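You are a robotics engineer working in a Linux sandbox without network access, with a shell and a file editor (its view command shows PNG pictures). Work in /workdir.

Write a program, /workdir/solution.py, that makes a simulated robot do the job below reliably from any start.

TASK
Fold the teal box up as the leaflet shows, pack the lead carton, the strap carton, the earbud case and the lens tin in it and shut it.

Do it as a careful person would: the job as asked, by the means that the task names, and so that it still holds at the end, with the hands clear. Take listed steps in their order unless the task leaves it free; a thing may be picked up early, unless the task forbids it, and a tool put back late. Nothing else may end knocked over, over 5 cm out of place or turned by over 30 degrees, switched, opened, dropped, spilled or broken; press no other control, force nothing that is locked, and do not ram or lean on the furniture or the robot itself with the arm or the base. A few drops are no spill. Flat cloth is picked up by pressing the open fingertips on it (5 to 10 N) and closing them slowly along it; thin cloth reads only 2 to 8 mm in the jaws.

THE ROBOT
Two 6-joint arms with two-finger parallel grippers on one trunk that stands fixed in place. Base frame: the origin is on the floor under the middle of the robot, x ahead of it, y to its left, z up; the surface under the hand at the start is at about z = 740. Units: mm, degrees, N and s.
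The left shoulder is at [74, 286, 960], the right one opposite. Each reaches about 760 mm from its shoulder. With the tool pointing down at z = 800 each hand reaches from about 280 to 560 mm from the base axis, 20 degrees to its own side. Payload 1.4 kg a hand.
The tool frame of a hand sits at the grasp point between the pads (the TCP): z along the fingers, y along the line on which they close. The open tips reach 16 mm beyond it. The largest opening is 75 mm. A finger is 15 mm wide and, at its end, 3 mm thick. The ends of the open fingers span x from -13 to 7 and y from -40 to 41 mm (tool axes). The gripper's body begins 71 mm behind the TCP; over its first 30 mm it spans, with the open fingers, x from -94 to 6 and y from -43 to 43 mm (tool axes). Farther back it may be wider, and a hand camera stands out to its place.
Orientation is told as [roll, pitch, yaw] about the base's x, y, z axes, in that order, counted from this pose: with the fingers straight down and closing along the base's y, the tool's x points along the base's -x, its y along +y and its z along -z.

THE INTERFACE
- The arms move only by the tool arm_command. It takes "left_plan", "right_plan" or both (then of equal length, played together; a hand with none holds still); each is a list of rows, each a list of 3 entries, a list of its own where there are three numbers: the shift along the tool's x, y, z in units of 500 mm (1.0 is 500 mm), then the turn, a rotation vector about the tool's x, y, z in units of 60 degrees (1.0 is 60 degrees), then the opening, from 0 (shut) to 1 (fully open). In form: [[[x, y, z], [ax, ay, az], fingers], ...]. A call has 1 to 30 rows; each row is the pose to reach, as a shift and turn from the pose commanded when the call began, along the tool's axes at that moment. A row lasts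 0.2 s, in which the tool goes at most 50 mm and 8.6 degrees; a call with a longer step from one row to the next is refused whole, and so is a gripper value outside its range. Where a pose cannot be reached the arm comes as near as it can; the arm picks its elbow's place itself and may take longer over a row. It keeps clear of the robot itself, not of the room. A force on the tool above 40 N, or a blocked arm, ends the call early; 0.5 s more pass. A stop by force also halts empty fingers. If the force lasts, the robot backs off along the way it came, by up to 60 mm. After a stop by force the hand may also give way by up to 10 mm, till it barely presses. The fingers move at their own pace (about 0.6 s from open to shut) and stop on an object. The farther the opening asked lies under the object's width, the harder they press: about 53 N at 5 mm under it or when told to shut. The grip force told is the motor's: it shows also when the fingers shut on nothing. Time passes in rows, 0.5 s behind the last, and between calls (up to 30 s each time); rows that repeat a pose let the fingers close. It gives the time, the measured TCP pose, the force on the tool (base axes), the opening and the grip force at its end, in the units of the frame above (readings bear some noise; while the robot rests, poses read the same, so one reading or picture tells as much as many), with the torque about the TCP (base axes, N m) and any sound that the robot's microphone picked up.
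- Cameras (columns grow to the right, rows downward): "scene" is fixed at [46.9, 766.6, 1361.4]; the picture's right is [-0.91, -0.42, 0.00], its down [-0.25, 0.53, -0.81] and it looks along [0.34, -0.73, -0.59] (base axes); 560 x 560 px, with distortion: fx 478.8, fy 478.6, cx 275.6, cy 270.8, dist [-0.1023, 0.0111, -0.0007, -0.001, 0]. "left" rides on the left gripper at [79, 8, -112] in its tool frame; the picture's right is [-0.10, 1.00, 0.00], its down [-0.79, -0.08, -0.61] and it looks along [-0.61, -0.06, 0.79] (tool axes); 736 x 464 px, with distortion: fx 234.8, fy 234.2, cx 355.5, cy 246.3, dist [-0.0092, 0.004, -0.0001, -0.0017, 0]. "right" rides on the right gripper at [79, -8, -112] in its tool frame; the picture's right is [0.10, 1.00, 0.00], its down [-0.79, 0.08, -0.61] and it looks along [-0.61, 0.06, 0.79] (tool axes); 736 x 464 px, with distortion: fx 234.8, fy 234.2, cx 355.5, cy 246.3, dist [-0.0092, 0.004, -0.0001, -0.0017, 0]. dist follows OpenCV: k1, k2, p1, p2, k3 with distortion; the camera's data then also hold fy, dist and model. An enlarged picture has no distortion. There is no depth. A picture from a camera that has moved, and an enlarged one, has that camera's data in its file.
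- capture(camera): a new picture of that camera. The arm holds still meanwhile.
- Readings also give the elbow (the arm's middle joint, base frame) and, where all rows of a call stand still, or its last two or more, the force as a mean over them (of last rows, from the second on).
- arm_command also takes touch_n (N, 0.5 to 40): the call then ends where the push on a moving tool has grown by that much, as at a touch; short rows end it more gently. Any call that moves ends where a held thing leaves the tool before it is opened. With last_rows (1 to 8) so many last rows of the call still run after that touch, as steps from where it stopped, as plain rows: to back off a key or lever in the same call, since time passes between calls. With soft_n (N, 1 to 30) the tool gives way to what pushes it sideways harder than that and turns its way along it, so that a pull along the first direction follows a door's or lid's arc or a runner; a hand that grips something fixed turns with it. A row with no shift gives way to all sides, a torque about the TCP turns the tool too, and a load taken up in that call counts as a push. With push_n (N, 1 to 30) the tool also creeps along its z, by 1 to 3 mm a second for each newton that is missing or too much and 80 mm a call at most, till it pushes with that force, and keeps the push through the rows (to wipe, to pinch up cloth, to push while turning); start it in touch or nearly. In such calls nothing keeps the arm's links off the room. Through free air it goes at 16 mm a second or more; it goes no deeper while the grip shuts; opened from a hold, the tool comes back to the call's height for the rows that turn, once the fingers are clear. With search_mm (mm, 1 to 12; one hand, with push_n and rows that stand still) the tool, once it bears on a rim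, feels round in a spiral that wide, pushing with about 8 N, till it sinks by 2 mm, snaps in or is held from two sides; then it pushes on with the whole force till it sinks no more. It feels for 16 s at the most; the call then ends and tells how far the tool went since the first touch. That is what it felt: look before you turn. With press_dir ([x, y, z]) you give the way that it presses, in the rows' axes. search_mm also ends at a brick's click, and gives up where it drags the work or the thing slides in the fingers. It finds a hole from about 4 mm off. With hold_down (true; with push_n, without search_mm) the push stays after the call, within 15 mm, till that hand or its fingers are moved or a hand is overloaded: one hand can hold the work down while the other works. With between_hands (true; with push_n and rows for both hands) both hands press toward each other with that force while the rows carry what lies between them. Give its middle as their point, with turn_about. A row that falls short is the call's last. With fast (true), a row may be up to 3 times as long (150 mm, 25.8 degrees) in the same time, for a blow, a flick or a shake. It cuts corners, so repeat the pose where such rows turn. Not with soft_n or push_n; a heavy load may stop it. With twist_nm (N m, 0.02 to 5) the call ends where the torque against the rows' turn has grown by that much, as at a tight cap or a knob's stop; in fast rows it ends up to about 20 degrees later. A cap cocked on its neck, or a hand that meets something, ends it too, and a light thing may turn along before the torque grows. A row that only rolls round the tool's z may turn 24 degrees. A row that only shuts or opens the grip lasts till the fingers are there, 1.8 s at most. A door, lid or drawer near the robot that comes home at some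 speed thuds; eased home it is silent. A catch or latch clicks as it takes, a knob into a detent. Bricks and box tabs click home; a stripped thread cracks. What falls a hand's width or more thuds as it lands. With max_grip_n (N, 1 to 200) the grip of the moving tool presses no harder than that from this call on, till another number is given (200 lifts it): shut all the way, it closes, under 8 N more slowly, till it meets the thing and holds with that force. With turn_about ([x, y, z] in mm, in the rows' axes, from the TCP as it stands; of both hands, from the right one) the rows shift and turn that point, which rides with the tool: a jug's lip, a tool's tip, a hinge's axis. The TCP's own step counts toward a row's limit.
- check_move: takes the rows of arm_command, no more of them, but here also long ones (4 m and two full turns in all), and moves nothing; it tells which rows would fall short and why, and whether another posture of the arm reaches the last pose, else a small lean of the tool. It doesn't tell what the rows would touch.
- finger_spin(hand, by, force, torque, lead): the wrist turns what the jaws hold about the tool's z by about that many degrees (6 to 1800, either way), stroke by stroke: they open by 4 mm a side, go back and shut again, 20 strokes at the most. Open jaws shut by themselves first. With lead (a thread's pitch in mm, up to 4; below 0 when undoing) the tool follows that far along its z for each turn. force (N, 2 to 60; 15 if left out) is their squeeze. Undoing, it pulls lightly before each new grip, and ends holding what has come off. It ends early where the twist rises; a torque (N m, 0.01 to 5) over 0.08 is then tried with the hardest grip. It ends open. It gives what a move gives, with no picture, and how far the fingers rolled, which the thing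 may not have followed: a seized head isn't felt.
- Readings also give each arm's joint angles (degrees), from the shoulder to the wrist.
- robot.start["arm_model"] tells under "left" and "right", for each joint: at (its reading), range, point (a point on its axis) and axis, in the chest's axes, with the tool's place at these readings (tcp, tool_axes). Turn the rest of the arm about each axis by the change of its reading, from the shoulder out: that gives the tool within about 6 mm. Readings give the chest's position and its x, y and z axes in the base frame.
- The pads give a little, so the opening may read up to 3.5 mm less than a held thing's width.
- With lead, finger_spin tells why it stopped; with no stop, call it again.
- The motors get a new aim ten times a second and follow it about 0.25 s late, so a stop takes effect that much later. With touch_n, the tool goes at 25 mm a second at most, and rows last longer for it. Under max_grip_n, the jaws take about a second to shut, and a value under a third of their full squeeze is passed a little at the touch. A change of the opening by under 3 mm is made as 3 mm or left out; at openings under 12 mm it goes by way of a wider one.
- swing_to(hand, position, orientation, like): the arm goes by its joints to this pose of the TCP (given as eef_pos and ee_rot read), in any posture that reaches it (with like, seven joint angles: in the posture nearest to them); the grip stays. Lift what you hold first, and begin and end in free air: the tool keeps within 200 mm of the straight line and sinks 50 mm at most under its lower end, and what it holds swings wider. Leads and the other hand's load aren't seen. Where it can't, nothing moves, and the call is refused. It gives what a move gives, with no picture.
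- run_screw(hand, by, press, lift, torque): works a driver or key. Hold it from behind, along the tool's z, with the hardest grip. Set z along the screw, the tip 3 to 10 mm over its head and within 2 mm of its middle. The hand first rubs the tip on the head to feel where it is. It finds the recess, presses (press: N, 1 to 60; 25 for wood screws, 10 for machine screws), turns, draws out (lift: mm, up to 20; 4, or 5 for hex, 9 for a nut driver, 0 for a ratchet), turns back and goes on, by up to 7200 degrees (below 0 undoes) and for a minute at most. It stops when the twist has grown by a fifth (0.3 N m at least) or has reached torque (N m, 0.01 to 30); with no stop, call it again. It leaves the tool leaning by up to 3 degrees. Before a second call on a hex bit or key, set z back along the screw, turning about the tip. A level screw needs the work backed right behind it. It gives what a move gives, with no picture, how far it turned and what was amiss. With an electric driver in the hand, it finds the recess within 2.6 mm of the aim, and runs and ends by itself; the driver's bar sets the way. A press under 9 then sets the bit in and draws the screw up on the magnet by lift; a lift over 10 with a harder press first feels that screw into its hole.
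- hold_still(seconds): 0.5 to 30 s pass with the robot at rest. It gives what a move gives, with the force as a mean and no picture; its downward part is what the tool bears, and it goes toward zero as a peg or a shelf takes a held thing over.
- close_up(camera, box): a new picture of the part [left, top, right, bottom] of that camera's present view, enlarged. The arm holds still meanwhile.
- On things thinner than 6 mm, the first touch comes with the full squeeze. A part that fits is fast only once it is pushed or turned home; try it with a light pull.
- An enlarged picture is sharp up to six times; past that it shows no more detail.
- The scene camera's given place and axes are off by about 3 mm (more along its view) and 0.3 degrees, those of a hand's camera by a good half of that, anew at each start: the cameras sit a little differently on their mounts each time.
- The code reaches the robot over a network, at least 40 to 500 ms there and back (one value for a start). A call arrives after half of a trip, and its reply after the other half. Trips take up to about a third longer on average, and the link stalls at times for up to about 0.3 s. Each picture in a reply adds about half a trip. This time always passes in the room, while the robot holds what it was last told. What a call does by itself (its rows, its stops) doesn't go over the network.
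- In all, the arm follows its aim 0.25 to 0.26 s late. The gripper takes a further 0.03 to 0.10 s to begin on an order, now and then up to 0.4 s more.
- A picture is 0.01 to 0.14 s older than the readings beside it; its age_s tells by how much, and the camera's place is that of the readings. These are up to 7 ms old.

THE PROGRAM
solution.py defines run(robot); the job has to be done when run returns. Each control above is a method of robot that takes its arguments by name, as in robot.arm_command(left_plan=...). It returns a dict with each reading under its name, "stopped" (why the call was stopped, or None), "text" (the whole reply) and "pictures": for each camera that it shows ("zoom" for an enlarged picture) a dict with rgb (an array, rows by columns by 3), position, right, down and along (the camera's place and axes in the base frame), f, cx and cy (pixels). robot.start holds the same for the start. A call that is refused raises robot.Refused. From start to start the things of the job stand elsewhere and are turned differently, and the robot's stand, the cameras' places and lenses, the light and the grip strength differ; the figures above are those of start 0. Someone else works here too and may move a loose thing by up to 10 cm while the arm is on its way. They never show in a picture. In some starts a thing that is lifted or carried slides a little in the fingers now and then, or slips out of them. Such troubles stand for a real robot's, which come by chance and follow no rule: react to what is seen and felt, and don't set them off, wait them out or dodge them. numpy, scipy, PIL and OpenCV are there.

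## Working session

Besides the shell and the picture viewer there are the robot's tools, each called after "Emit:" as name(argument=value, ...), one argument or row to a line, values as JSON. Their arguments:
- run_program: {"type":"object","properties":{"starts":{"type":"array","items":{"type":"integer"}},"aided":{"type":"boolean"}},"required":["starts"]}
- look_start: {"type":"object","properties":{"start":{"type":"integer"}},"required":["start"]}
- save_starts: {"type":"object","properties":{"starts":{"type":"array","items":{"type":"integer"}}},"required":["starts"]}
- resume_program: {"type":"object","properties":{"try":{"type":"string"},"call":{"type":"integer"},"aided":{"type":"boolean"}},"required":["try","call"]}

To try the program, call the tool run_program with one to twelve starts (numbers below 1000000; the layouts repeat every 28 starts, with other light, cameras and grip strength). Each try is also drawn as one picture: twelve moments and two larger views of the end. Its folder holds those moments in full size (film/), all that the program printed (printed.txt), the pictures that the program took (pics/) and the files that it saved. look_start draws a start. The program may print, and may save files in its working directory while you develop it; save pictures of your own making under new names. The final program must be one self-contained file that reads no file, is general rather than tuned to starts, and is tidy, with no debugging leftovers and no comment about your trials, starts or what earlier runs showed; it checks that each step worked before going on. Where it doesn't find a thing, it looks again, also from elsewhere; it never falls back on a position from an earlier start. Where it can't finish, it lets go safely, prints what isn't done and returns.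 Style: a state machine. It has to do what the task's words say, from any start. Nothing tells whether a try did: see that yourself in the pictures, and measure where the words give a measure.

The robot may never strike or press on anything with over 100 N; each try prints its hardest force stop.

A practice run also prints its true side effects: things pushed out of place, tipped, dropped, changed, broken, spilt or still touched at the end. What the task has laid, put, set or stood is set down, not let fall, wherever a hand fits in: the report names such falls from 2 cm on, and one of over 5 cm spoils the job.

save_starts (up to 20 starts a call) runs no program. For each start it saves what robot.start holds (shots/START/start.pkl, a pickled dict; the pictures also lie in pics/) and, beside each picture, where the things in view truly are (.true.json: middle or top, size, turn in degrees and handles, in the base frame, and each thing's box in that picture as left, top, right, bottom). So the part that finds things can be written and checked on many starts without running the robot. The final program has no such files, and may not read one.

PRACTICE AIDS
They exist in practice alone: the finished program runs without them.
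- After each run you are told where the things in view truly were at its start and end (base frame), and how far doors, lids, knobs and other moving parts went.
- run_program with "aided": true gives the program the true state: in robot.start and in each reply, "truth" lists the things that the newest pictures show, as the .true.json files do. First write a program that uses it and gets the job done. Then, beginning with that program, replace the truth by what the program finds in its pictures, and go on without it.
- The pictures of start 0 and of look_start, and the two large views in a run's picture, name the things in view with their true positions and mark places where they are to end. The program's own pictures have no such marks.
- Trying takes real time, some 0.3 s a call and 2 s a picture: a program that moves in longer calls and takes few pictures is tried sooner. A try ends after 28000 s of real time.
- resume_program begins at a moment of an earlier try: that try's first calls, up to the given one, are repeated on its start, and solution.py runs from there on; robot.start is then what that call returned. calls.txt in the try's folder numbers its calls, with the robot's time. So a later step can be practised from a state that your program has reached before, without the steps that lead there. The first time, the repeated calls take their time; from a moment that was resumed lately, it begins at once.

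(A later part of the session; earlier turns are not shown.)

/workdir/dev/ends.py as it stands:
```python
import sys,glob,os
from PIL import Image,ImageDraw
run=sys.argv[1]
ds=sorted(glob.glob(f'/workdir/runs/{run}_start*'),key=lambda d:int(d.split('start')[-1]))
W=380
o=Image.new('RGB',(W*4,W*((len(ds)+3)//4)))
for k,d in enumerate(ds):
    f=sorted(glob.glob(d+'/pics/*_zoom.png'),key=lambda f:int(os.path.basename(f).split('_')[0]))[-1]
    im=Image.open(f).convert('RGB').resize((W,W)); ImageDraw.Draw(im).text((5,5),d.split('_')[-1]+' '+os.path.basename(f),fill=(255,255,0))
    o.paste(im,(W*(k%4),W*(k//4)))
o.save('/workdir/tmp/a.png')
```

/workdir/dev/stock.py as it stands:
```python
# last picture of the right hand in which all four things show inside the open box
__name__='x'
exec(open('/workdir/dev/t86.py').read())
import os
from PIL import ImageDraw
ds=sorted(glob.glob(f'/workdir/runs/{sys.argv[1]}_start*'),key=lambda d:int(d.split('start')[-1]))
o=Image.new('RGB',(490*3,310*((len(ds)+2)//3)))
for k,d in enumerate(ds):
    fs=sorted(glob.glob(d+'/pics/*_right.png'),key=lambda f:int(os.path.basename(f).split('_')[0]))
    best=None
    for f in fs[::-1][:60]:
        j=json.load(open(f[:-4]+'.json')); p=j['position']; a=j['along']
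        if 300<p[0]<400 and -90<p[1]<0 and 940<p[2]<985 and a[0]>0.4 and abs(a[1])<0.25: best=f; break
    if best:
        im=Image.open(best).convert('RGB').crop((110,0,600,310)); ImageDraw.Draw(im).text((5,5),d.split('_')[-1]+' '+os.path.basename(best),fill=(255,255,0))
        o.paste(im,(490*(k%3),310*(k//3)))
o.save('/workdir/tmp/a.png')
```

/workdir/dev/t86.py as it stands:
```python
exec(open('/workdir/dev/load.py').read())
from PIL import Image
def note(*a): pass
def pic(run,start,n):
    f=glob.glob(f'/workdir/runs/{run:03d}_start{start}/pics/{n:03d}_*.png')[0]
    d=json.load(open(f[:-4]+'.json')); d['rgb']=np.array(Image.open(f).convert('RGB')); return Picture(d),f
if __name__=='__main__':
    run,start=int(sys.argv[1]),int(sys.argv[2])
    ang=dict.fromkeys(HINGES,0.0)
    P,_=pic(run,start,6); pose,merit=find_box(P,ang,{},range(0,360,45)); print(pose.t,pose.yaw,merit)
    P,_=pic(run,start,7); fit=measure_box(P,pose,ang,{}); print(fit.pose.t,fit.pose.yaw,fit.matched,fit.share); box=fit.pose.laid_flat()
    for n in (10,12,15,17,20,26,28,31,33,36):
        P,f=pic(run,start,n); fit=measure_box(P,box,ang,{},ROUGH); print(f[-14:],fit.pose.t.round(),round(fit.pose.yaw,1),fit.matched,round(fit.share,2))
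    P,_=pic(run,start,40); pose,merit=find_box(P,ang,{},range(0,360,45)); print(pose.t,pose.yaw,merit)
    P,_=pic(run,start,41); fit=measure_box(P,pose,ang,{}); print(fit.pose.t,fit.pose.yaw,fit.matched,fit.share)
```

Emit:
run_program(
  starts=[143,152,153,154,155,156,157,158,159,160,161,162],
)

```text
start 143: the program ran to its end; ended at 2753 s after 931 calls; force stops 0; side effects: none; picture: runs/148_start143/film.png
truly, at the start (base frame, mm): teal box middle [432.0, 239.0, 741.0], turned 16.0 degrees; lead carton middle [380.0, -137.0, 750.0], turned -63.0 degrees; teal box inside top [431.0, 240.0, 743.0], turned 16.0 degrees; strap carton middle [336.0, -39.0, 748.0], turned 165.0 degrees; earbud case middle [280.0, 82.0, 750.0], turned 9.0 degrees; lens tin middle [660.0, -38.0, 749.0], turned -95.0 degrees; teal box left side middle [313.0, 205.0, 741.0], turned to 0.0 degrees (shut 90.0, open 0.0); teal box left front ear middle [341.0, 107.0, 741.0], turned to -0.0 degrees (shut 90.0, open 0.0); teal box left back ear middle [285.0, 304.0, 741.0], turned to 0.0 degrees (shut 90.0, open 0.0); teal box front wall middle [460.0, 140.0, 741.0], turned to -0.0 degrees (shut 90.0, open 0.0); teal box back wall middle [403.0, 338.0, 741.0], turned to -0.0 degrees (shut 90.0, open 0.0); teal box wall top middle [468.0, 111.0, 741.0], turned to -0.0 degrees (shut 90.0, open 0.0); teal box inner wall middle [476.0, 83.0, 741.0], turned to -0.0 degrees (shut 90.0, open 0.0); yellow lead middle [387.0, -335.0, 742.0]; teal box right side middle [550.0, 273.0, 741.0], turned to 0.0 degrees (shut 90.0, open 0.0); teal box left lid wing middle [268.0, 405.0, 741.0], turned to 0.0 degrees (shut 90.0, open 0.0)
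truly, at the end (base frame, mm): teal box middle [415.0, -54.0, 741.0], turned -1.0 degrees; lead carton middle [456.0, -82.0, 753.0], turned -180.0 degrees; teal box inside top [415.0, -53.0, 743.0], turned -1.0 degrees; strap carton middle [375.0, -86.0, 751.0], turned 179.0 degrees; earbud case middle [378.0, -27.0, 753.0], turned -1.0 degrees; lens tin middle [460.0, -23.0, 752.0], turned 15.0 degrees
truly, parts that move: teal box left side turns from 90 (shut) to 0 (open) degrees: 0 at the start, 0 to 149.7 on the way, 89.7 at the end; teal box left front ear turns from 90 (shut) to 0 (open) degrees: -0 at the start, -32.9 to 150.6 on the way, 89.6 at the end; teal box left back ear turns from 90 (shut) to 0 (open) degrees: 0 at the start, -33.3 to 151 on the way, 89.5 at the end; teal box front wall turns from 90 (shut) to 0 (open) degrees: -0 at the start, -1.7 to 90.6 on the way, 89.5 at the end; teal box back wall turns from 90 (shut) to 0 (open) degrees: -0 at the start, -5.2 to 90.5 on the way, 87.7 at the end; teal box wall top turns from 90 (shut) to 0 (open) degrees: -0 at the start, -0.2 to 88.8 on the way, 85.5 at the end; teal box inner wall turns from 90 (shut) to 0 (open) degrees: -0 at the start, -0 to 123.2 on the way, 93.7 at the end; teal box right side turns from 90 (shut) to 0 (open) degrees: 0 at the start, 0 to 149.1 on the way, 89.7 at the end
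Trouble in 'fold the near side wall': a move ended early: right hand out of reach, approached as far as the arm can: row 5 (row 5: the arm would meet the robot's body; short by 4.0 mm and 0.0 degrees).
The box is folded, packed and shut.

start 152: the program ran to its end; ended at 2825 s after 1048 calls; force stops 3, the hardest at 40 N; side effects: none; picture: runs/148_start152/film.png
truly, at the start (base frame, mm): teal box middle [436.0, 150.0, 741.0], turned -14.0 degrees; lead carton middle [489.0, -225.0, 750.0], turned -101.0 degrees; teal box inside top [436.0, 152.0, 743.0], turned -14.0 degrees; strap carton middle [325.0, -96.0, 748.0], turned -114.0 degrees; earbud case middle [497.0, -125.0, 750.0], turned -131.0 degrees; lens tin middle [342.0, -189.0, 749.0], turned -72.0 degrees; teal box left front ear middle [291.0, 81.0, 741.0], turned to -0.0 degrees (shut 90.0, open 0.0); teal box left side middle [317.0, 181.0, 741.0], turned to 0.0 degrees (shut 90.0, open 0.0); teal box inner wall middle [395.0, -7.0, 741.0], turned to -0.0 degrees (shut 90.0, open 0.0); teal box front wall middle [410.0, 50.0, 741.0], turned to -0.0 degrees (shut 90.0, open 0.0); teal box wall top middle [403.0, 21.0, 741.0], turned to -0.0 degrees (shut 90.0, open 0.0); teal box left back ear middle [342.0, 280.0, 741.0], turned to 0.0 degrees (shut 90.0, open 0.0); teal box back wall middle [462.0, 250.0, 741.0], turned to -0.0 degrees (shut 90.0, open 0.0); yellow lead middle [387.0, -435.0, 742.0]; teal box right front ear middle [529.0, 20.0, 741.0], turned to -0.0 degrees (shut 90.0, open 0.0); teal box right side middle [555.0, 119.0, 741.0], turned to 0.0 degrees (shut 90.0, open 0.0)
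truly, at the end (base frame, mm): teal box middle [437.0, -49.0, 741.0], turned -4.0 degrees; lead carton middle [482.0, -80.0, 753.0], turned -2.0 degrees; teal box inside top [437.0, -47.0, 743.0], turned -4.0 degrees; strap carton middle [395.0, -78.0, 751.0], turned 177.0 degrees; earbud case middle [395.0, -17.0, 753.0], turned 176.0 degrees; lens tin middle [486.0, -18.0, 752.0], turned 78.0 degrees
truly, parts that move: teal box left front ear turns from 90 (shut) to 0 (open) degrees: -0 at the start, -35.8 to 151.4 on the way, 89.6 at the end; teal box left side turns from 90 (shut) to 0 (open) degrees: 0 at the start, 0 to 150.6 on the way, 89.8 at the end; teal box inner wall turns from 90 (shut) to 0 (open) degrees: -0 at the start, -0 to 125.7 on the way, 94.1 at the end; teal box front wall turns from 90 (shut) to 0 (open) degrees: -0 at the start, -1.2 to 90.6 on the way, 89.5 at the end; teal box wall top turns from 90 (shut) to 0 (open) degrees: -0 at the start, -0.1 to 88 on the way, 85.1 at the end; teal box left back ear turns from 90 (shut) to 0 (open) degrees: 0 at the start, -36.2 to 150.1 on the way, 89.5 at the end; teal box back wall turns from 90 (shut) to 0 (open) degrees: -0 at the start, -2 to 90.5 on the way, 87.8 at the end; teal box right front ear turns from 90 (shut) to 0 (open) degrees: -0 at the start, -28.5 to 152.6 on the way, 89.6 at the end
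Trouble in 'fold the near side wall': a move ended early: stopped in row 15 (left hand): the force on the tool passed its limit at 40 N (the readings are from after the stop); the commanded pose is now the measured one.
Trouble in 'pack the things': the lens tin is no longer where it was.
Trouble in 'shut the lid': the right hand does not see the box as expected.
Trouble in 'fold the far wing': the left hand cannot reach the right wing.
Trouble in 'fold the far wing': the left hand cannot reach the right wing.
Trouble in 'fold the far wing': the left hand cannot reach the right wing.
The box is folded, packed and shut.

start 153: the program ran to its end; ended at 2715 s after 985 calls; force stops 1, the hardest at 40 N; side effects: none; picture: runs/148_start153/film.png
truly, at the start (base frame, mm): teal box middle [408.0, 222.0, 741.0], turned -2.0 degrees; lead carton middle [307.0, 8.0, 752.0], turned 44.0 degrees; teal box inside top [409.0, 224.0, 743.0], turned -2.0 degrees; strap carton middle [447.0, -49.0, 748.0], turned 55.0 degrees; earbud case middle [327.0, -90.0, 750.0], turned 180.0 degrees; lens tin middle [569.0, -43.0, 749.0], turned 65.0 degrees; teal box left side middle [285.0, 227.0, 741.0], turned to 0.0 degrees (shut 90.0, open 0.0); teal box left front ear middle [281.0, 125.0, 741.0], turned to -0.0 degrees (shut 90.0, open 0.0); teal box front wall middle [404.0, 119.0, 741.0], turned to -0.0 degrees (shut 90.0, open 0.0); teal box left back ear middle [290.0, 330.0, 741.0], turned to 0.0 degrees (shut 90.0, open 0.0); teal box wall top middle [403.0, 89.0, 741.0], turned to 0.0 degrees (shut 90.0, open 0.0); teal box inner wall middle [401.0, 59.0, 741.0], turned to 0.0 degrees (shut 90.0, open 0.0); teal box back wall middle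 [413.0, 325.0, 741.0], turned to 0.0 degrees (shut 90.0, open 0.0); teal box left lid wing middle [305.0, 431.0, 741.0], turned to 0.0 degrees (shut 90.0, open 0.0); teal box right side middle [532.0, 216.0, 741.0], turned to -0.0 degrees (shut 90.0, open 0.0); teal box right front ear middle [527.0, 114.0, 742.0], turned to -0.0 degrees (shut 90.0, open 0.0)
truly, at the end (base frame, mm): teal box middle [423.0, -58.0, 741.0], turned -4.0 degrees; lead carton middle [466.0, -88.0, 753.0], turned -4.0 degrees; teal box inside top [424.0, -57.0, 743.0], turned -4.0 degrees; strap carton middle [380.0, -85.0, 751.0], turned -3.0 degrees; earbud case middle [379.0, -25.0, 753.0], turned 176.0 degrees; lens tin middle [470.0, -25.0, 752.0], turned 116.0 degrees
truly, parts that move: teal box left side turns from 90 (shut) to 0 (open) degrees: 0 at the start, 0 to 151.2 on the way, 89.8 at the end; teal box left front ear turns from 90 (shut) to 0 (open) degrees: -0 at the start, -37.9 to 151.5 on the way, 89.6 at the end; teal box front wall turns from 90 (shut) to 0 (open) degrees: -0 at the start, -3.3 to 90.6 on the way, 89.5 at the end; teal box left back ear turns from 90 (shut) to 0 (open) degrees: 0 at the start, -38.2 to 150.4 on the way, 89.5 at the end; teal box wall top turns from 90 (shut) to 0 (open) degrees: 0 at the start, -0.2 to 88.8 on the way, 85.6 at the end; teal box inner wall turns from 90 (shut) to 0 (open) degrees: 0 at the start, 0 to 128.5 on the way, 93.6 at the end; teal box back wall turns from 90 (shut) to 0 (open) degrees: 0 at the start, -1.6 to 90.5 on the way, 87.7 at the end; teal box left lid wing turns from 90 (shut) to 0 (open) degrees: 0 at the start, 0 to 151.2 on the way, 88.7 at the end
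Trouble in 'fold the near side wall': a finger has come down on something beside the strap carton.
Trouble in 'fold the near side wall': a move ended early: stopped in row 16 (left hand): the force on the tool passed its limit at 40 N (the readings are from after the stop); the commanded pose is now the measured one.
The box is folded, packed and shut.

start 154: the program ran to its end; ended at 2831 s after 1018 calls; force stops 0; side effects: none; picture: runs/148_start154/film.png
truly, at the start (base frame, mm): teal box middle [552.0, 134.0, 741.0], turned 28.0 degrees; lead carton middle [452.0, -122.0, 750.0], turned 84.0 degrees; teal box inside top [551.0, 135.0, 743.0], turned 28.0 degrees; strap carton middle [648.0, -208.0, 748.0], turned 71.0 degrees; earbud case middle [765.0, -116.0, 750.0], turned 33.0 degrees; lens tin middle [535.0, -136.0, 749.0], turned 38.0 degrees; teal box left back ear middle [395.0, 165.0, 741.0], turned to 0.0 degrees (shut 90.0, open 0.0); teal box left side middle [444.0, 75.0, 741.0], turned to 0.0 degrees (shut 90.0, open 0.0); teal box left lid wing middle [356.0, 260.0, 741.0], turned to 0.0 degrees (shut 90.0, open 0.0); teal box left front ear middle [493.0, -15.0, 741.0], turned to -0.0 degrees (shut 90.0, open 0.0); teal box back wall middle [503.0, 225.0, 741.0], turned to -0.0 degrees (shut 90.0, open 0.0); teal box lid middle [456.0, 311.0, 741.0], turned to -0.0 degrees (shut 90.0, open 0.0); yellow lead middle [487.0, -435.0, 742.0]; teal box lid flap middle [412.0, 393.0, 741.0], turned to 0.0 degrees (shut 90.0, open 0.0); teal box inner wall middle [630.0, -9.0, 741.0], turned to -0.0 degrees (shut 90.0, open 0.0); teal box front wall middle [601.0, 43.0, 741.0], turned to -0.0 degrees (shut 90.0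, open 0.0)
truly, at the end (base frame, mm): teal box middle [441.0, -54.0, 741.0], turned 0.0 degrees; lead carton middle [481.0, -81.0, 753.0], turned 1.0 degrees; earbud case middle [405.0, -26.0, 753.0], turned 1.0 degrees; lens tin middle [486.0, -21.0, 752.0], turned -156.0 degrees
truly, parts that move: teal box left back ear turns from 90 (shut) to 0 (open) degrees: 0 at the start, -39.3 to 151.3 on the way, 89.5 at the end; teal box left side turns from 90 (shut) to 0 (open) degrees: 0 at the start, 0 to 151.5 on the way, 89.7 at the end; teal box left lid wing turns from 90 (shut) to 0 (open) degrees: 0 at the start, 0 to 151.7 on the way, 89 at the end; teal box left front ear turns from 90 (shut) to 0 (open) degrees: -0 at the start, -38.9 to 151.2 on the way, 89.6 at the end; teal box back wall turns from 90 (shut) to 0 (open) degrees: -0 at the start, -1.3 to 90.5 on the way, 87.8 at the end; teal box lid turns from 90 (shut) to 0 (open) degrees: -0 at the start, -0.8 to 94.9 on the way, 94.9 at the end; teal box lid flap turns from 90 (shut) to 0 (open) degrees: 0 at the start, -11.1 to 103.8 on the way, 84.9 at the end; teal box inner wall turns from 90 (shut) to 0 (open) degrees: -0 at the start, -0 to 131.8 on the way, 95.4 at the end
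Trouble in 'fold the near side wall': the lead carton is no longer where it was.
The box is folded, packed and shut.

start 155: the program ran to its end; ended at 2458 s after 939 calls; force stops 1, the hardest at 40 N; side effects: none; picture: runs/148_start155/film.png
truly, at the start (base frame, mm): teal box middle [503.0, 228.0, 741.0], turned -13.0 degrees; lead carton middle [417.0, -166.0, 750.0], turned 10.0 degrees; teal box inside top [504.0, 229.0, 743.0], turned -13.0 degrees; strap carton middle [390.0, -9.0, 748.0], turned 159.0 degrees; earbud case middle [631.0, -14.0, 750.0], turned -103.0 degrees; lens tin middle [504.0, -85.0, 749.0], turned 103.0 degrees; teal box left front ear middle [360.0, 155.0, 741.0], turned to -0.0 degrees (shut 90.0, open 0.0); teal box left side middle [383.0, 255.0, 741.0], turned to 0.0 degrees (shut 90.0, open 0.0); teal box wall top middle [474.0, 98.0, 741.0], turned to -0.0 degrees (shut 90.0, open 0.0); teal box front wall middle [480.0, 127.0, 741.0], turned to -0.0 degrees (shut 90.0, open 0.0); teal box inner wall middle [467.0, 69.0, 741.0], turned to -0.0 degrees (shut 90.0, open 0.0); yellow lead middle [437.0, -335.0, 742.0]; teal box left back ear middle [406.0, 355.0, 741.0], turned to 0.0 degrees (shut 90.0, open 0.0); teal box back wall middle [526.0, 328.0, 741.0], turned to -0.0 degrees (shut 90.0, open 0.0); teal box right front ear middle [600.0, 100.0, 741.0], turned to -0.0 degrees (shut 90.0, open 0.0); small red plug middle [557.0, -421.0, 744.0], turned -90.0 degrees
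truly, at the end (base frame, mm): teal box middle [437.0, -35.0, 741.0], turned 1.0 degrees; lead carton middle [482.0, -59.0, 753.0], turned 2.0 degrees; teal box inside top [437.0, -33.0, 743.0], turned 1.0 degrees; strap carton middle [396.0, -62.0, 751.0], turned -179.0 degrees; earbud case middle [397.0, -5.0, 753.0], turned -178.0 degrees; lens tin middle [485.0, 4.0, 752.0], turned -84.0 degrees
truly, parts that move: teal box left front ear turns from 90 (shut) to 0 (open) degrees: -0 at the start, -33.1 to 151.1 on the way, 89.6 at the end; teal box left side turns from 90 (shut) to 0 (open) degrees: 0 at the start, 0 to 149.9 on the way, 89.7 at the end; teal box wall top turns from 90 (shut) to 0 (open) degrees: -0 at the start, -0.2 to 88.5 on the way, 85.5 at the end; teal box front wall turns from 90 (shut) to 0 (open) degrees: -0 at the start, -1.1 to 90.6 on the way, 89.5 at the end; teal box inner wall turns from 90 (shut) to 0 (open) degrees: -0 at the start, -0.1 to 130.7 on the way, 93.9 at the end; teal box left back ear turns from 90 (shut) to 0 (open) degrees: 0 at the start, -33.5 to 150.6 on the way, 89.5 at the end; teal box back wall turns from 90 (shut) to 0 (open) degrees: -0 at the start, -1.1 to 90.5 on the way, 87.7 at the end; teal box right front ear turns from 90 (shut) to 0 (open) degrees: -0 at the start, -29.6 to 152.5 on the way, 89.6 at the end
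Trouble in 'fold the near side wall': the left hand has not got the card between its pads.
Trouble in 'fold the near side wall': a move ended early: stopped in row 18 (left hand): the force on the tool passed its limit at 40 N (the readings are from after the stop); the commanded pose is now the measured one.
The box is folded, packed and shut.

start 156: the program ran to its end; ended at 2515 s after 927 calls; force stops 0; side effects: none; picture: runs/148_start156/film.png
truly, at the start (base frame, mm): teal box middle [389.0, 210.0, 742.0], turned 11.0 degrees; lead carton middle [424.0, -203.0, 750.0], turned 160.0 degrees; teal box inside top [389.0, 212.0, 743.0], turned 11.0 degrees; strap carton middle [587.0, 56.0, 748.0], turned -97.0 degrees; earbud case middle [383.0, -83.0, 750.0], turned 99.0 degrees; lens tin middle [317.0, -201.0, 749.0], turned -45.0 degrees; teal box left side middle [268.0, 186.0, 742.0], turned to -0.0 degrees (shut 90.0, open 0.0); teal box front wall middle [409.0, 109.0, 742.0], turned to 0.0 degrees (shut 90.0, open 0.0); teal box back wall middle [369.0, 311.0, 742.0], turned to -0.1 degrees (shut 90.0, open 0.0); teal box left front ear middle [289.0, 85.0, 742.0], turned to -0.0 degrees (shut 90.0, open 0.0); teal box left back ear middle [248.0, 286.0, 742.0], turned to -0.0 degrees (shut 90.0, open 0.0); teal box wall top middle [415.0, 79.0, 742.0], turned to -0.0 degrees (shut 90.0, open 0.0); teal box inner wall middle [421.0, 50.0, 742.0], turned to 0.0 degrees (shut 90.0, open 0.0); teal box right side middle [510.0, 234.0, 742.0], turned to -0.0 degrees (shut 90.0, open 0.0); teal box right front ear middle [530.0, 133.0, 742.0], turned to -0.0 degrees (shut 90.0, open 0.0); teal box right back ear middle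 [489.0, 335.0, 742.0], turned to -0.0 degrees (shut 90.0, open 0.0)
truly, at the end (base frame, mm): teal box middle [411.0, -77.0, 741.0], turned 0.0 degrees; lead carton middle [456.0, -105.0, 753.0], turned -179.0 degrees; teal box inside top [411.0, -76.0, 743.0], turned 0.0 degrees; strap carton middle [370.0, -109.0, 751.0], turned -179.0 degrees; earbud case middle [371.0, -50.0, 753.0], turned 0.0 degrees; lens tin middle [458.0, -43.0, 752.0], turned 137.0 degrees
truly, parts that move: teal box left side turns from 90 (shut) to 0 (open) degrees: -0 at the start, -0 to 153.5 on the way, 89.8 at the end; teal box front wall turns from 90 (shut) to 0 (open) degrees: 0 at the start, -1.8 to 90.6 on the way, 89.5 at the end; teal box back wall turns from 90 (shut) to 0 (open) degrees: -0.1 at the start, -3.9 to 90.5 on the way, 87.8 at the end; teal box left front ear turns from 90 (shut) to 0 (open) degrees: -0 at the start, -46.2 to 151.8 on the way, 89.6 at the end; teal box left back ear turns from 90 (shut) to 0 (open) degrees: -0 at the start, -46.5 to 151.2 on the way, 89.5 at the end; teal box wall top turns from 90 (shut) to 0 (open) degrees: -0 at the start, -0.2 to 87.5 on the way, 85.7 at the end; teal box inner wall turns from 90 (shut) to 0 (open) degrees: 0 at the start, -0.1 to 132.8 on the way, 93.5 at the end; teal box right side turns from 90 (shut) to 0 (open) degrees: -0 at the start, -0 to 149.3 on the way, 89.8 at the end
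The box is folded, packed and shut.

start 157: the program ran to its end; ended at 2396 s after 909 calls; force stops 0; side effects: none; picture: runs/148_start157/film.png
truly, at the start (base frame, mm): teal box middle [465.0, 149.0, 741.0], turned 31.0 degrees; lead carton middle [382.0, -224.0, 750.0], turned -108.0 degrees; teal box inside top [464.0, 151.0, 743.0], turned 31.0 degrees; strap carton middle [477.0, -112.0, 748.0], turned 139.0 degrees; earbud case middle [574.0, -110.0, 750.0], turned 10.0 degrees; lens tin middle [650.0, -168.0, 749.0], turned -102.0 degrees; teal box left side middle [359.0, 86.0, 741.0], turned to 0.0 degrees (shut 90.0, open 0.0); teal box left back ear middle [307.0, 175.0, 741.0], turned to 0.0 degrees (shut 90.0, open 0.0); teal box left front ear middle [411.0, -2.0, 741.0], turned to -0.0 degrees (shut 90.0, open 0.0); teal box back wall middle [412.0, 238.0, 741.0], turned to -0.0 degrees (shut 90.0, open 0.0); teal box left lid wing middle [264.0, 268.0, 741.0], turned to 0.0 degrees (shut 90.0, open 0.0); teal box front wall middle [517.0, 60.0, 741.0], turned to -0.0 degrees (shut 90.0, open 0.0); teal box wall top middle [533.0, 35.0, 741.0], turned to -0.0 degrees (shut 90.0, open 0.0); teal box lid middle [362.0, 322.0, 741.0], turned to -0.0 degrees (shut 90.0, open 0.0); teal box inner wall middle [548.0, 9.0, 741.0], turned to -0.0 degrees (shut 90.0, open 0.0); teal box right side middle [571.0, 212.0, 741.0], turned to 0.0 degrees (shut 90.0, open 0.0)
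truly, at the end (base frame, mm): teal box middle [435.0, -34.0, 741.0], turned 2.0 degrees; lead carton middle [483.0, -60.0, 753.0], turned -176.0 degrees; teal box inside top [435.0, -32.0, 743.0], turned 2.0 degrees; strap carton middle [391.0, -67.0, 751.0], turned -178.0 degrees; earbud case middle [392.0, -11.0, 753.0], turned 2.0 degrees
truly, parts that move: teal box left side turns from 90 (shut) to 0 (open) degrees: 0 at the start, 0 to 149.5 on the way, 89.8 at the end; teal box left back ear turns from 90 (shut) to 0 (open) degrees: 0 at the start, -32 to 150.1 on the way, 89.5 at the end; teal box left front ear turns from 90 (shut) to 0 (open) degrees: -0 at the start, -31.7 to 151.6 on the way, 89.6 at the end; teal box back wall turns from 90 (shut) to 0 (open) degrees: -0 at the start, -1.7 to 90.5 on the way, 87.7 at the end; teal box left lid wing turns from 90 (shut) to 0 (open) degrees: 0 at the start, 0 to 151.6 on the way, 88.5 at the end; teal box front wall turns from 90 (shut) to 0 (open) degrees: -0 at the start, -1.5 to 90.6 on the way, 89.5 at the end; teal box wall top turns from 90 (shut) to 0 (open) degrees: -0 at the start, -0.2 to 87.7 on the way, 85.1 at the end; teal box lid turns from 90 (shut) to 0 (open) degrees: -0 at the start, -0.5 to 94.9 on the way, 94.9 at the end
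Trouble in 'fold the near side wall': the strap carton is no longer where it was.
Trouble in 'lock the front wall': the inner wall has not come in over the ears.
The box is folded, packed and shut.

start 158: the program ran to its end; ended at 2296 s after 868 calls; force stops 0; side effects: none; picture: runs/148_start158/film.png
truly, at the start (base frame, mm): teal box middle [454.0, 106.0, 742.0], turned 170.0 degrees; lead carton middle [364.0, -331.0, 750.0], turned 145.0 degrees; teal box inside top [454.0, 105.0, 743.0], turned 170.0 degrees; strap carton middle [256.0, -303.0, 748.0], turned 67.0 degrees; earbud case middle [546.0, -336.0, 750.0], turned 54.0 degrees; lens tin middle [556.0, -248.0, 749.0], turned 50.0 degrees; teal box right back ear middle [315.0, 28.0, 742.0], turned to -0.0 degrees (shut 90.0, open 0.0); teal box right side middle [333.0, 128.0, 742.0], turned to -0.0 degrees (shut 90.0, open 0.0); teal box right lid wing middle [308.0, -75.0, 741.0], turned to -0.0 degrees (shut 90.0, open 0.0); teal box lid flap middle [402.0, -184.0, 741.0], turned to -0.0 degrees (shut 90.0, open 0.0); teal box back wall middle [436.0, 5.0, 742.0], turned to -0.1 degrees (shut 90.0, open 0.0); teal box lid middle [419.0, -92.0, 741.0], turned to 0.1 degrees (shut 90.0, open 0.0); teal box right front ear middle [352.0, 229.0, 742.0], turned to -0.0 degrees (shut 90.0, open 0.0); yellow lead middle [337.0, -485.0, 742.0]; teal box front wall middle [473.0, 208.0, 742.0], turned to 0.0 degrees (shut 90.0, open 0.0); small yellow plug middle [457.0, -461.0, 744.0], turned -90.0 degrees
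truly, at the end (base frame, mm): teal box middle [418.0, -36.0, 741.0], turned 0.0 degrees; lead carton middle [463.0, -62.0, 753.0], turned 180.0 degrees; teal box inside top [418.0, -34.0, 743.0], turned 0.0 degrees; strap carton middle [374.0, -65.0, 751.0], turned -1.0 degrees; earbud case middle [379.0, -6.0, 753.0], turned 0.0 degrees; lens tin middle [465.0, -2.0, 752.0], turned 89.0 degrees
truly, parts that move: teal box right back ear turns from 90 (shut) to 0 (open) degrees: -0 at the start, -27 to 150.8 on the way, 89.5 at the end; teal box right side turns from 90 (shut) to 0 (open) degrees: -0 at the start, -0 to 147.7 on the way, 89.8 at the end; teal box right lid wing turns from 90 (shut) to 0 (open) degrees: -0 at the start, -0.9 to 150.9 on the way, 88.7 at the end; teal box lid flap turns from 90 (shut) to 0 (open) degrees: -0 at the start, -7.5 to 107.7 on the way, 84.9 at the end; teal box back wall turns from 90 (shut) to 0 (open) degrees: -0.1 at the start, -6.2 to 90.5 on the way, 87.8 at the end; teal box lid turns from 90 (shut) to 0 (open) degrees: 0.1 at the start, -0.8 to 94.9 on the way, 94.9 at the end; teal box right front ear turns from 90 (shut) to 0 (open) degrees: -0 at the start, -26.8 to 151.9 on the way, 89.6 at the end; teal box front wall turns from 90 (shut) to 0 (open) degrees: 0 at the start, -3.1 to 90.6 on the way, 89.5 at the end
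Trouble in 'pack the things': a move ended early: right hand out of reach, approached as far as the arm can: row 2 (row 2: the arm would meet the robot's body; short by 5.0 mm and 0.0 degrees).
The box is folded, packed and shut.

start 159: the program ran to its end; ended at 2266 s after 887 calls; force stops 0; side effects: none; picture: runs/148_start159/film.png
truly, at the start (base frame, mm): teal box middle [423.0, 229.0, 741.0], turned 1.0 degrees; lead carton middle [386.0, -80.0, 750.0], turned 45.0 degrees; teal box inside top [423.0, 231.0, 743.0], turned 1.0 degrees; strap carton middle [631.0, -159.0, 748.0], turned -58.0 degrees; earbud case middle [598.0, -39.0, 750.0], turned -107.0 degrees; lens tin middle [547.0, -161.0, 749.0], turned -83.0 degrees; teal box left front ear middle [302.0, 124.0, 741.0], turned to -0.0 degrees (shut 90.0, open 0.0); teal box left side middle [299.0, 227.0, 741.0], turned to -0.0 degrees (shut 90.0, open 0.0); yellow lead middle [437.0, -385.0, 742.0]; teal box front wall middle [425.0, 126.0, 741.0], turned to -0.0 degrees (shut 90.0, open 0.0); teal box wall top middle [425.0, 96.0, 741.0], turned to -0.0 degrees (shut 90.0, open 0.0); teal box inner wall middle [426.0, 67.0, 741.0], turned to -0.0 degrees (shut 90.0, open 0.0); teal box left back ear middle [298.0, 329.0, 741.0], turned to 0.0 degrees (shut 90.0, open 0.0); small red plug middle [557.0, -471.0, 744.0], turned -90.0 degrees; large yellow plug middle [558.0, -409.0, 744.0], turned -90.0 degrees; teal box back wall middle [421.0, 332.0, 741.0], turned to -0.0 degrees (shut 90.0, open 0.0)
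truly, at the end (base frame, mm): teal box middle [423.0, -55.0, 741.0], turned -4.0 degrees; lead carton middle [464.0, -82.0, 753.0], turned -4.0 degrees; strap carton middle [384.0, -81.0, 751.0], turned 176.0 degrees; earbud case middle [383.0, -22.0, 753.0], turned 176.0 degrees; lens tin middle [472.0, -23.0, 752.0], turned 4.0 degrees
truly, parts that move: teal box left front ear turns from 90 (shut) to 0 (open) degrees: -0 at the start, -73.8 to 151.1 on the way, 89.6 at the end; teal box left side turns from 90 (shut) to 0 (open) degrees: -0 at the start, -0 to 161.6 on the way, 89.7 at the end; teal box front wall turns from 90 (shut) to 0 (open) degrees: -0 at the start, -3 to 90.6 on the way, 89.5 at the end; teal box wall top turns from 90 (shut) to 0 (open) degrees: -0 at the start, -0.2 to 89.4 on the way, 85.7 at the end; teal box inner wall turns from 90 (shut) to 0 (open) degrees: -0 at the start, -0 to 124.1 on the way, 93.5 at the end; teal box left back ear turns from 90 (shut) to 0 (open) degrees: 0 at the start, -74 to 151.4 on the way, 89.5 at the end; teal box back wall turns from 90 (shut) to 0 (open) degrees: -0 at the start, -5.2 to 90.5 on the way, 87.7 at the end; teal box right front ear turns from 90 (shut) to 0 (open) degrees: -0 at the start, -30.5 to 152.1 on the way, 89.6 at the end
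The box is folded, packed and shut.

start 160: the program ran to its end; ended at 2534 s after 964 calls; force stops 1, the hardest at 40 N; side effects: none; picture: runs/148_start160/film.png
truly, at the start (base frame, mm): teal box middle [411.0, 226.0, 741.0], turned 19.0 degrees; lead carton middle [393.0, -41.0, 750.0], turned 77.0 degrees; teal box inside top [410.0, 228.0, 743.0], turned 19.0 degrees; strap carton middle [267.0, -40.0, 748.0], turned -106.0 degrees; earbud case middle [511.0, -18.0, 750.0], turned 95.0 degrees; lens tin middle [330.0, -183.0, 749.0], turned 6.0 degrees; teal box left side middle [294.0, 187.0, 741.0], turned to 0.0 degrees (shut 90.0, open 0.0); teal box left back ear middle [261.0, 284.0, 741.0], turned to 0.0 degrees (shut 90.0, open 0.0); teal box left front ear middle [327.0, 90.0, 741.0], turned to -0.0 degrees (shut 90.0, open 0.0); teal box back wall middle [377.0, 324.0, 741.0], turned to -0.0 degrees (shut 90.0, open 0.0); teal box front wall middle [444.0, 129.0, 741.0], turned to -0.0 degrees (shut 90.0, open 0.0); teal box wall top middle [454.0, 100.0, 741.0], turned to -0.0 degrees (shut 90.0, open 0.0); teal box inner wall middle [463.0, 73.0, 741.0], turned to -0.0 degrees (shut 90.0, open 0.0); teal box right side middle [527.0, 266.0, 741.0], turned to 0.0 degrees (shut 90.0, open 0.0); teal box left lid wing middle [239.0, 384.0, 741.0], turned to 0.0 degrees (shut 90.0, open 0.0); teal box lid middle [346.0, 417.0, 741.0], turned to 0.0 degrees (shut 90.0, open 0.0)
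truly, at the end (base frame, mm): teal box middle [444.0, -40.0, 741.0], turned -9.0 degrees; strap carton middle [395.0, -63.0, 751.0], turned 171.0 degrees
truly, parts that move: teal box left side turns from 90 (shut) to 0 (open) degrees: 0 at the start, 0 to 150.4 on the way, 89.8 at the end; teal box left back ear turns from 90 (shut) to 0 (open) degrees: 0 at the start, -35.4 to 151 on the way, 89.5 at the end; teal box left front ear turns from 90 (shut) to 0 (open) degrees: -0 at the start, -35.1 to 151.9 on the way, 89.6 at the end; teal box back wall turns from 90 (shut) to 0 (open) degrees: -0 at the start, -2.1 to 90.5 on the way, 87.8 at the end; teal box front wall turns from 90 (shut) to 0 (open) degrees: -0 at the start, -2.4 to 90.6 on the way, 89.5 at the end; teal box wall top turns from 90 (shut) to 0 (open) degrees: -0 at the start, -0.1 to 88.2 on the way, 84.7 at the end; teal box inner wall turns from 90 (shut) to 0 (open) degrees: -0 at the start, -0.1 to 123.1 on the way, 94.5 at the end; teal box right side turns from 90 (shut) to 0 (open) degrees: 0 at the start, 0 to 149.2 on the way, 89.8 at the end
Trouble in 'turn the near front ear in': a move ended early: stopped in row 3 (left hand): the force on the tool passed its limit at 40 N (the readings are from after the stop); the commanded pose is now the measured one.
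The box is folded, packed and shut.

start 161: the program ran to its end; ended at 2746 s after 1096 calls; force stops 0; side effects: none; picture: runs/148_start161/film.png
truly, at the start (base frame, mm): teal box middle [425.0, 74.0, 742.0], turned -12.0 degrees; lead carton middle [290.0, -280.0, 750.0], turned 10.0 degrees; teal box inside top [426.0, 76.0, 743.0], turned -12.0 degrees; strap carton middle [261.0, -156.0, 748.0], turned -124.0 degrees; earbud case middle [482.0, -197.0, 750.0], turned -115.0 degrees; lens tin middle [395.0, -191.0, 749.0], turned 164.0 degrees; teal box left front ear middle [284.0, -2.0, 742.0], turned to -0.0 degrees (shut 90.0, open 0.0); teal box left side middle [305.0, 98.0, 742.0], turned to -0.0 degrees (shut 90.0, open 0.0); yellow lead middle [337.0, -485.0, 742.0]; teal box front wall middle [405.0, -27.0, 742.0], turned to 0.0 degrees (shut 90.0, open 0.0); teal box left back ear middle [325.0, 199.0, 742.0], turned to -0.0 degrees (shut 90.0, open 0.0); teal box wall top middle [399.0, -57.0, 742.0], turned to -0.0 degrees (shut 90.0, open 0.0); teal box inner wall middle [393.0, -85.0, 742.0], turned to 0.0 degrees (shut 90.0, open 0.0); teal box back wall middle [446.0, 175.0, 742.0], turned to -0.1 degrees (shut 90.0, open 0.0); large yellow plug middle [458.0, -509.0, 744.0], turned -90.0 degrees; small yellow plug middle [457.0, -461.0, 744.0], turned -90.0 degrees
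truly, at the end (base frame, mm): teal box middle [411.0, -41.0, 741.0], turned -1.0 degrees; lead carton middle [456.0, -67.0, 753.0], turned -1.0 degrees; teal box inside top [411.0, -40.0, 743.0], turned -1.0 degrees; strap carton middle [371.0, -68.0, 751.0], turned -179.0 degrees; earbud case middle [372.0, -9.0, 753.0], turned -180.0 degrees; lens tin middle [458.0, -8.0, 752.0], turned -49.0 degrees
truly, parts that move: teal box left front ear turns from 90 (shut) to 0 (open) degrees: -0 at the start, -26.5 to 151.8 on the way, 89.6 at the end; teal box left side turns from 90 (shut) to 0 (open) degrees: -0 at the start, -0 to 147.7 on the way, 89.7 at the end; teal box front wall turns from 90 (shut) to 0 (open) degrees: 0 at the start, -1.2 to 90.7 on the way, 89.5 at the end; teal box left back ear turns from 90 (shut) to 0 (open) degrees: -0 at the start, -26.7 to 149.8 on the way, 89.5 at the end; teal box wall top turns from 90 (shut) to 0 (open) degrees: -0 at the start, -0.2 to 89.4 on the way, 85.6 at the end; teal box inner wall turns from 90 (shut) to 0 (open) degrees: 0 at the start, -0.6 to 132.5 on the way, 93.6 at the end; teal box back wall turns from 90 (shut) to 0 (open) degrees: -0.1 at the start, -1.6 to 90.5 on the way, 87.9 at the end; teal box left lid wing turns from 90 (shut) to 0 (open) degrees: -0 at the start, -0 to 151.8 on the way, 88.8 at the end
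Trouble in 'fold the near side wall': the right hand has lost what it held.
Trouble in 'turn the near front ear in': the right hand has not got the card between its pads.
Trouble in 'lock the front wall': the inner wall has not come in over the ears.
The box is folded, packed and shut.

start 162: the program ran to its end; ended at 2346 s after 923 calls; force stops 0; side effects: none; picture: runs/148_start162/film.png
truly, at the start (base frame, mm): teal box middle [392.0, 174.0, 741.0], turned -23.0 degrees; lead carton middle [337.0, -11.0, 753.0], turned -56.0 degrees; teal box inside top [393.0, 175.0, 743.0], turned -23.0 degrees; strap carton middle [495.0, -51.0, 748.0], turned -72.0 degrees; earbud case middle [593.0, -161.0, 750.0], turned 179.0 degrees; lens tin middle [449.0, -156.0, 749.0], turned 119.0 degrees; teal box front wall middle [352.0, 79.0, 741.0], turned to -0.0 degrees (shut 90.0, open 0.0); teal box left front ear middle [239.0, 127.0, 742.0], turned to -0.0 degrees (shut 90.0, open 0.0); teal box wall top middle [340.0, 51.0, 741.0], turned to -0.0 degrees (shut 90.0, open 0.0); teal box left side middle [279.0, 222.0, 741.0], turned to -0.0 degrees (shut 90.0, open 0.0); teal box inner wall middle [329.0, 24.0, 741.0], turned to -0.0 degrees (shut 90.0, open 0.0); yellow lead middle [387.0, -385.0, 742.0]; teal box left back ear middle [319.0, 316.0, 741.0], turned to 0.0 degrees (shut 90.0, open 0.0); teal box back wall middle [433.0, 269.0, 741.0], turned to 0.0 degrees (shut 90.0, open 0.0); teal box right front ear middle [465.0, 31.0, 742.0], turned to -0.0 degrees (shut 90.0, open 0.0); small red plug middle [507.0, -471.0, 744.0], turned -90.0 degrees
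truly, at the end (base frame, mm): teal box middle [428.0, -52.0, 741.0], turned -1.0 degrees; lead carton middle [467.0, -81.0, 753.0], turned 1.0 degrees; teal box inside top [428.0, -51.0, 743.0], turned -1.0 degrees; strap carton middle [382.0, -83.0, 751.0], turned 179.0 degrees; earbud case middle [387.0, -25.0, 753.0], turned 179.0 degrees; lens tin middle [471.0, -22.0, 752.0], turned -95.0 degrees
truly, parts that move: teal box front wall turns from 90 (shut) to 0 (open) degrees: -0 at the start, -0.8 to 90.8 on the way, 89.5 at the end; teal box left front ear turns from 90 (shut) to 0 (open) degrees: -0 at the start, -22.9 to 151.8 on the way, 89.6 at the end; teal box wall top turns from 90 (shut) to 0 (open) degrees: -0 at the start, -0.2 to 87.5 on the way, 85 at the end; teal box left side turns from 90 (shut) to 0 (open) degrees: -0 at the start, -0 to 146.4 on the way, 89.7 at the end; teal box inner wall turns from 90 (shut) to 0 (open) degrees: -0 at the start, -0 to 126.8 on the way, 94.4 at the end; teal box left back ear turns from 90 (shut) to 0 (open) degrees: 0 at the start, -23.1 to 150.8 on the way, 89.5 at the end; teal box back wall turns from 90 (shut) to 0 (open) degrees: 0 at the start, -3.8 to 90.5 on the way, 87.8 at the end; teal box right front ear turns from 90 (shut) to 0 (open) degrees: -0 at the start, -35 to 151.5 on the way, 89.6 at the end
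Trouble in 'fold the near side wall': the left hand has not got the card between its pads.
Trouble in 'lock the front wall': the inner wall has not come in over the ears.
The box is folded, packed and shut.
```

```bash
cd /workdir && python3 dev/ends.py 148 && cp tmp/a.png tmp/ends148.png && python3 dev/stock.py 148 && cp tmp/a.png tmp/stock148.png; cmp solution.py tmp/final_149.py && echo same
```

```text
same
```

View /workdir/tmp/ends148.png

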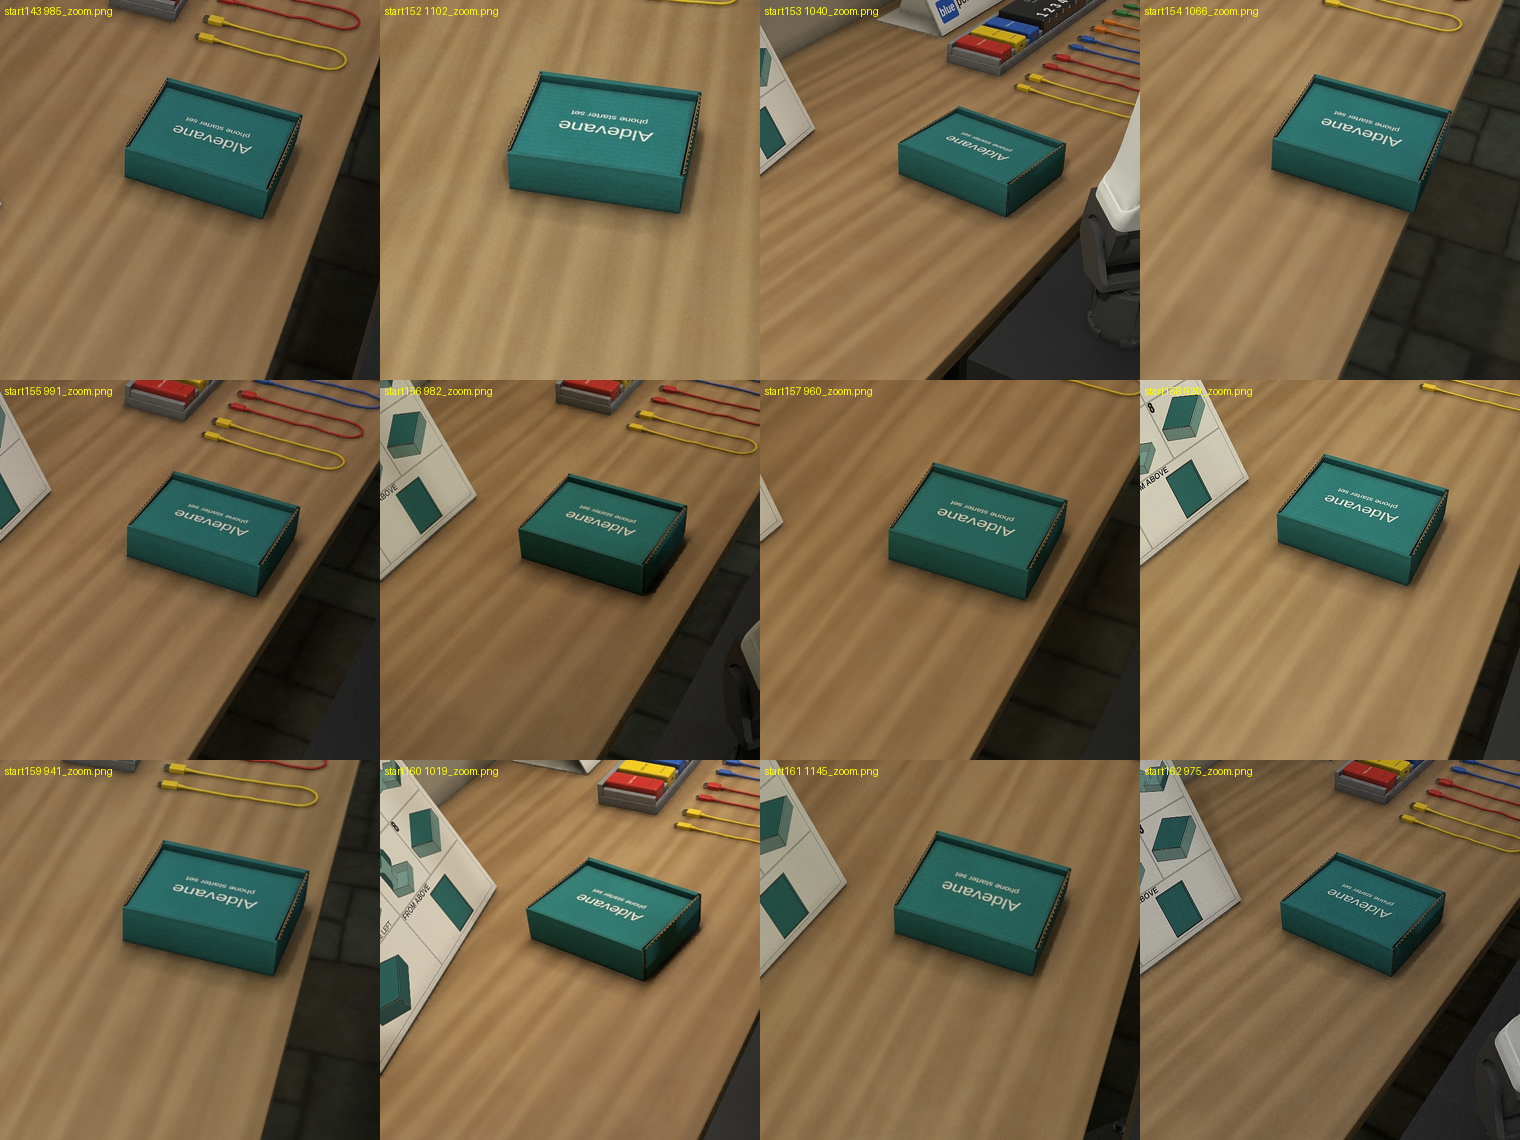

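View /workdir/tmp/stock148.png

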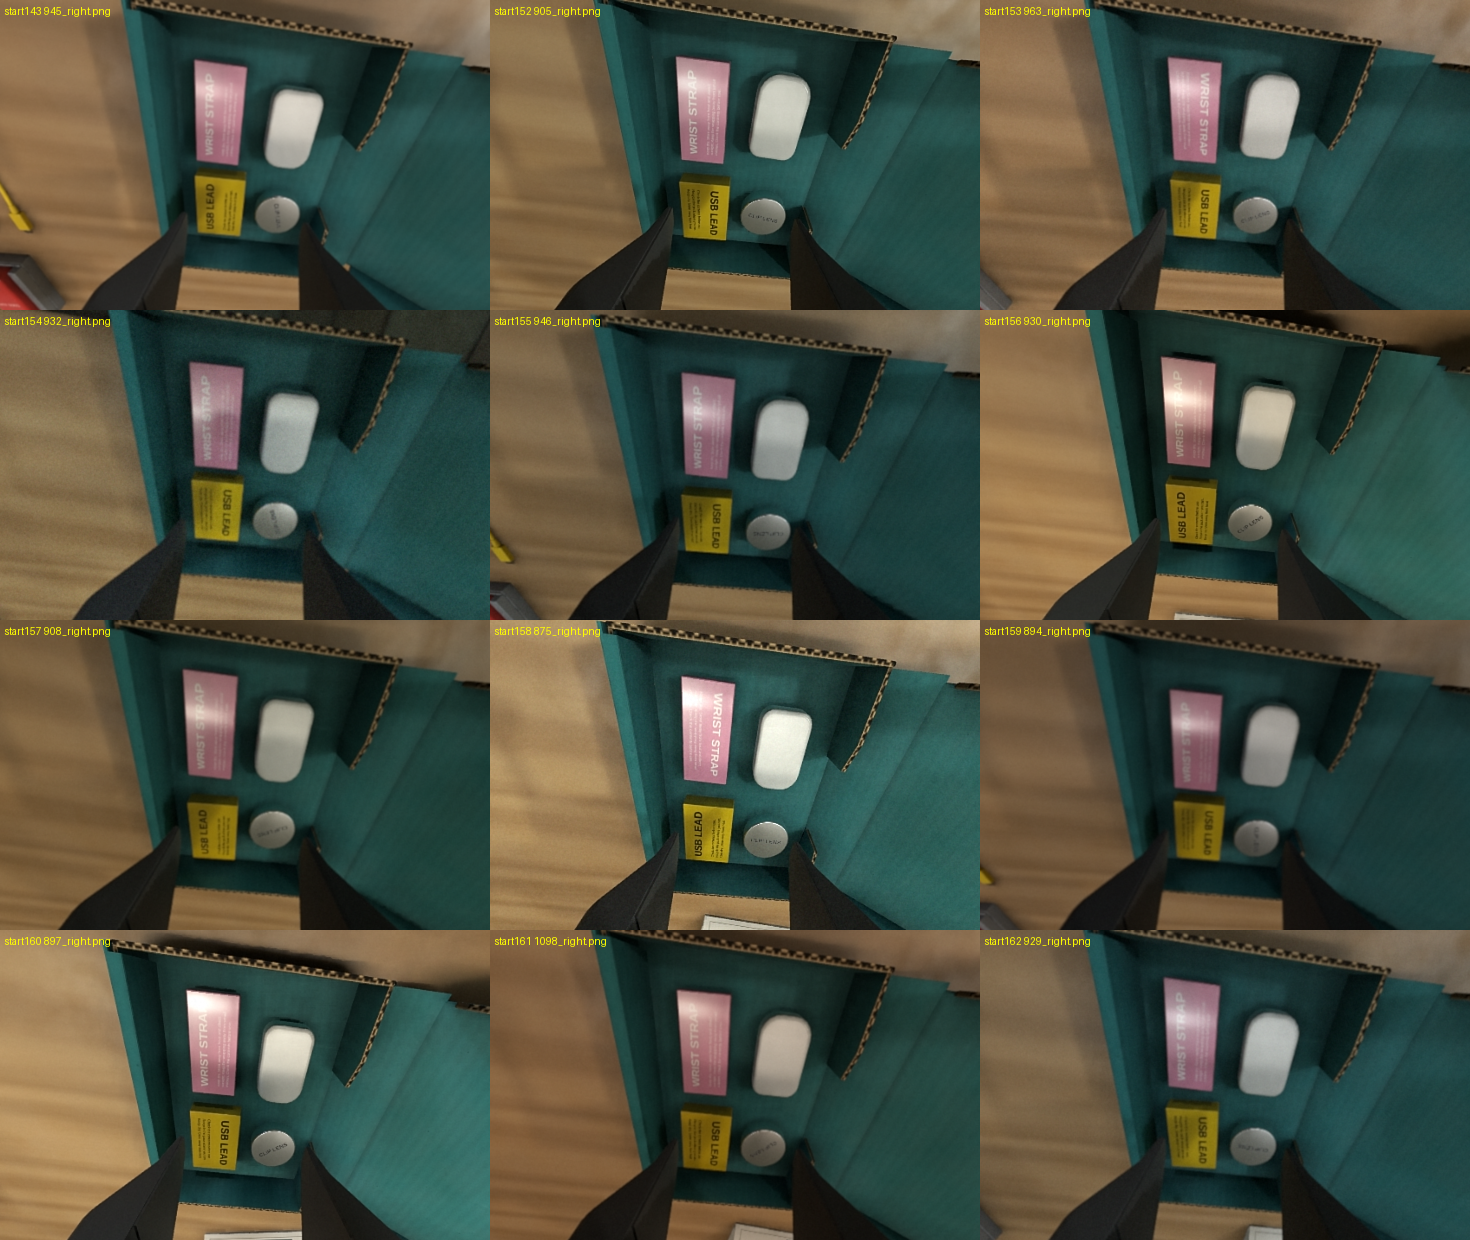

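```bash
cd /workdir && for s in 152 153 155 160; do echo == $s; grep -n -i -B3 -A2 "passed its limit\|force" runs/148_start$s/calls.txt | cut -c1-260 | head -30; done; head -5 runs/148_start152/calls.txt | cut -c1-200; echo; grep -n -i "left\b.*tool\|lost\|slip\|leaves\|left the" runs/148_start161/calls.txt | cut -c1-250 | head
```

```text
== 152
== 153
== 155
== 160
1 6.3 s arm_command
2 12.4 s arm_command
3 12.6 s capture
4 13.2 s close_up
5 18.8 s arm_command
```

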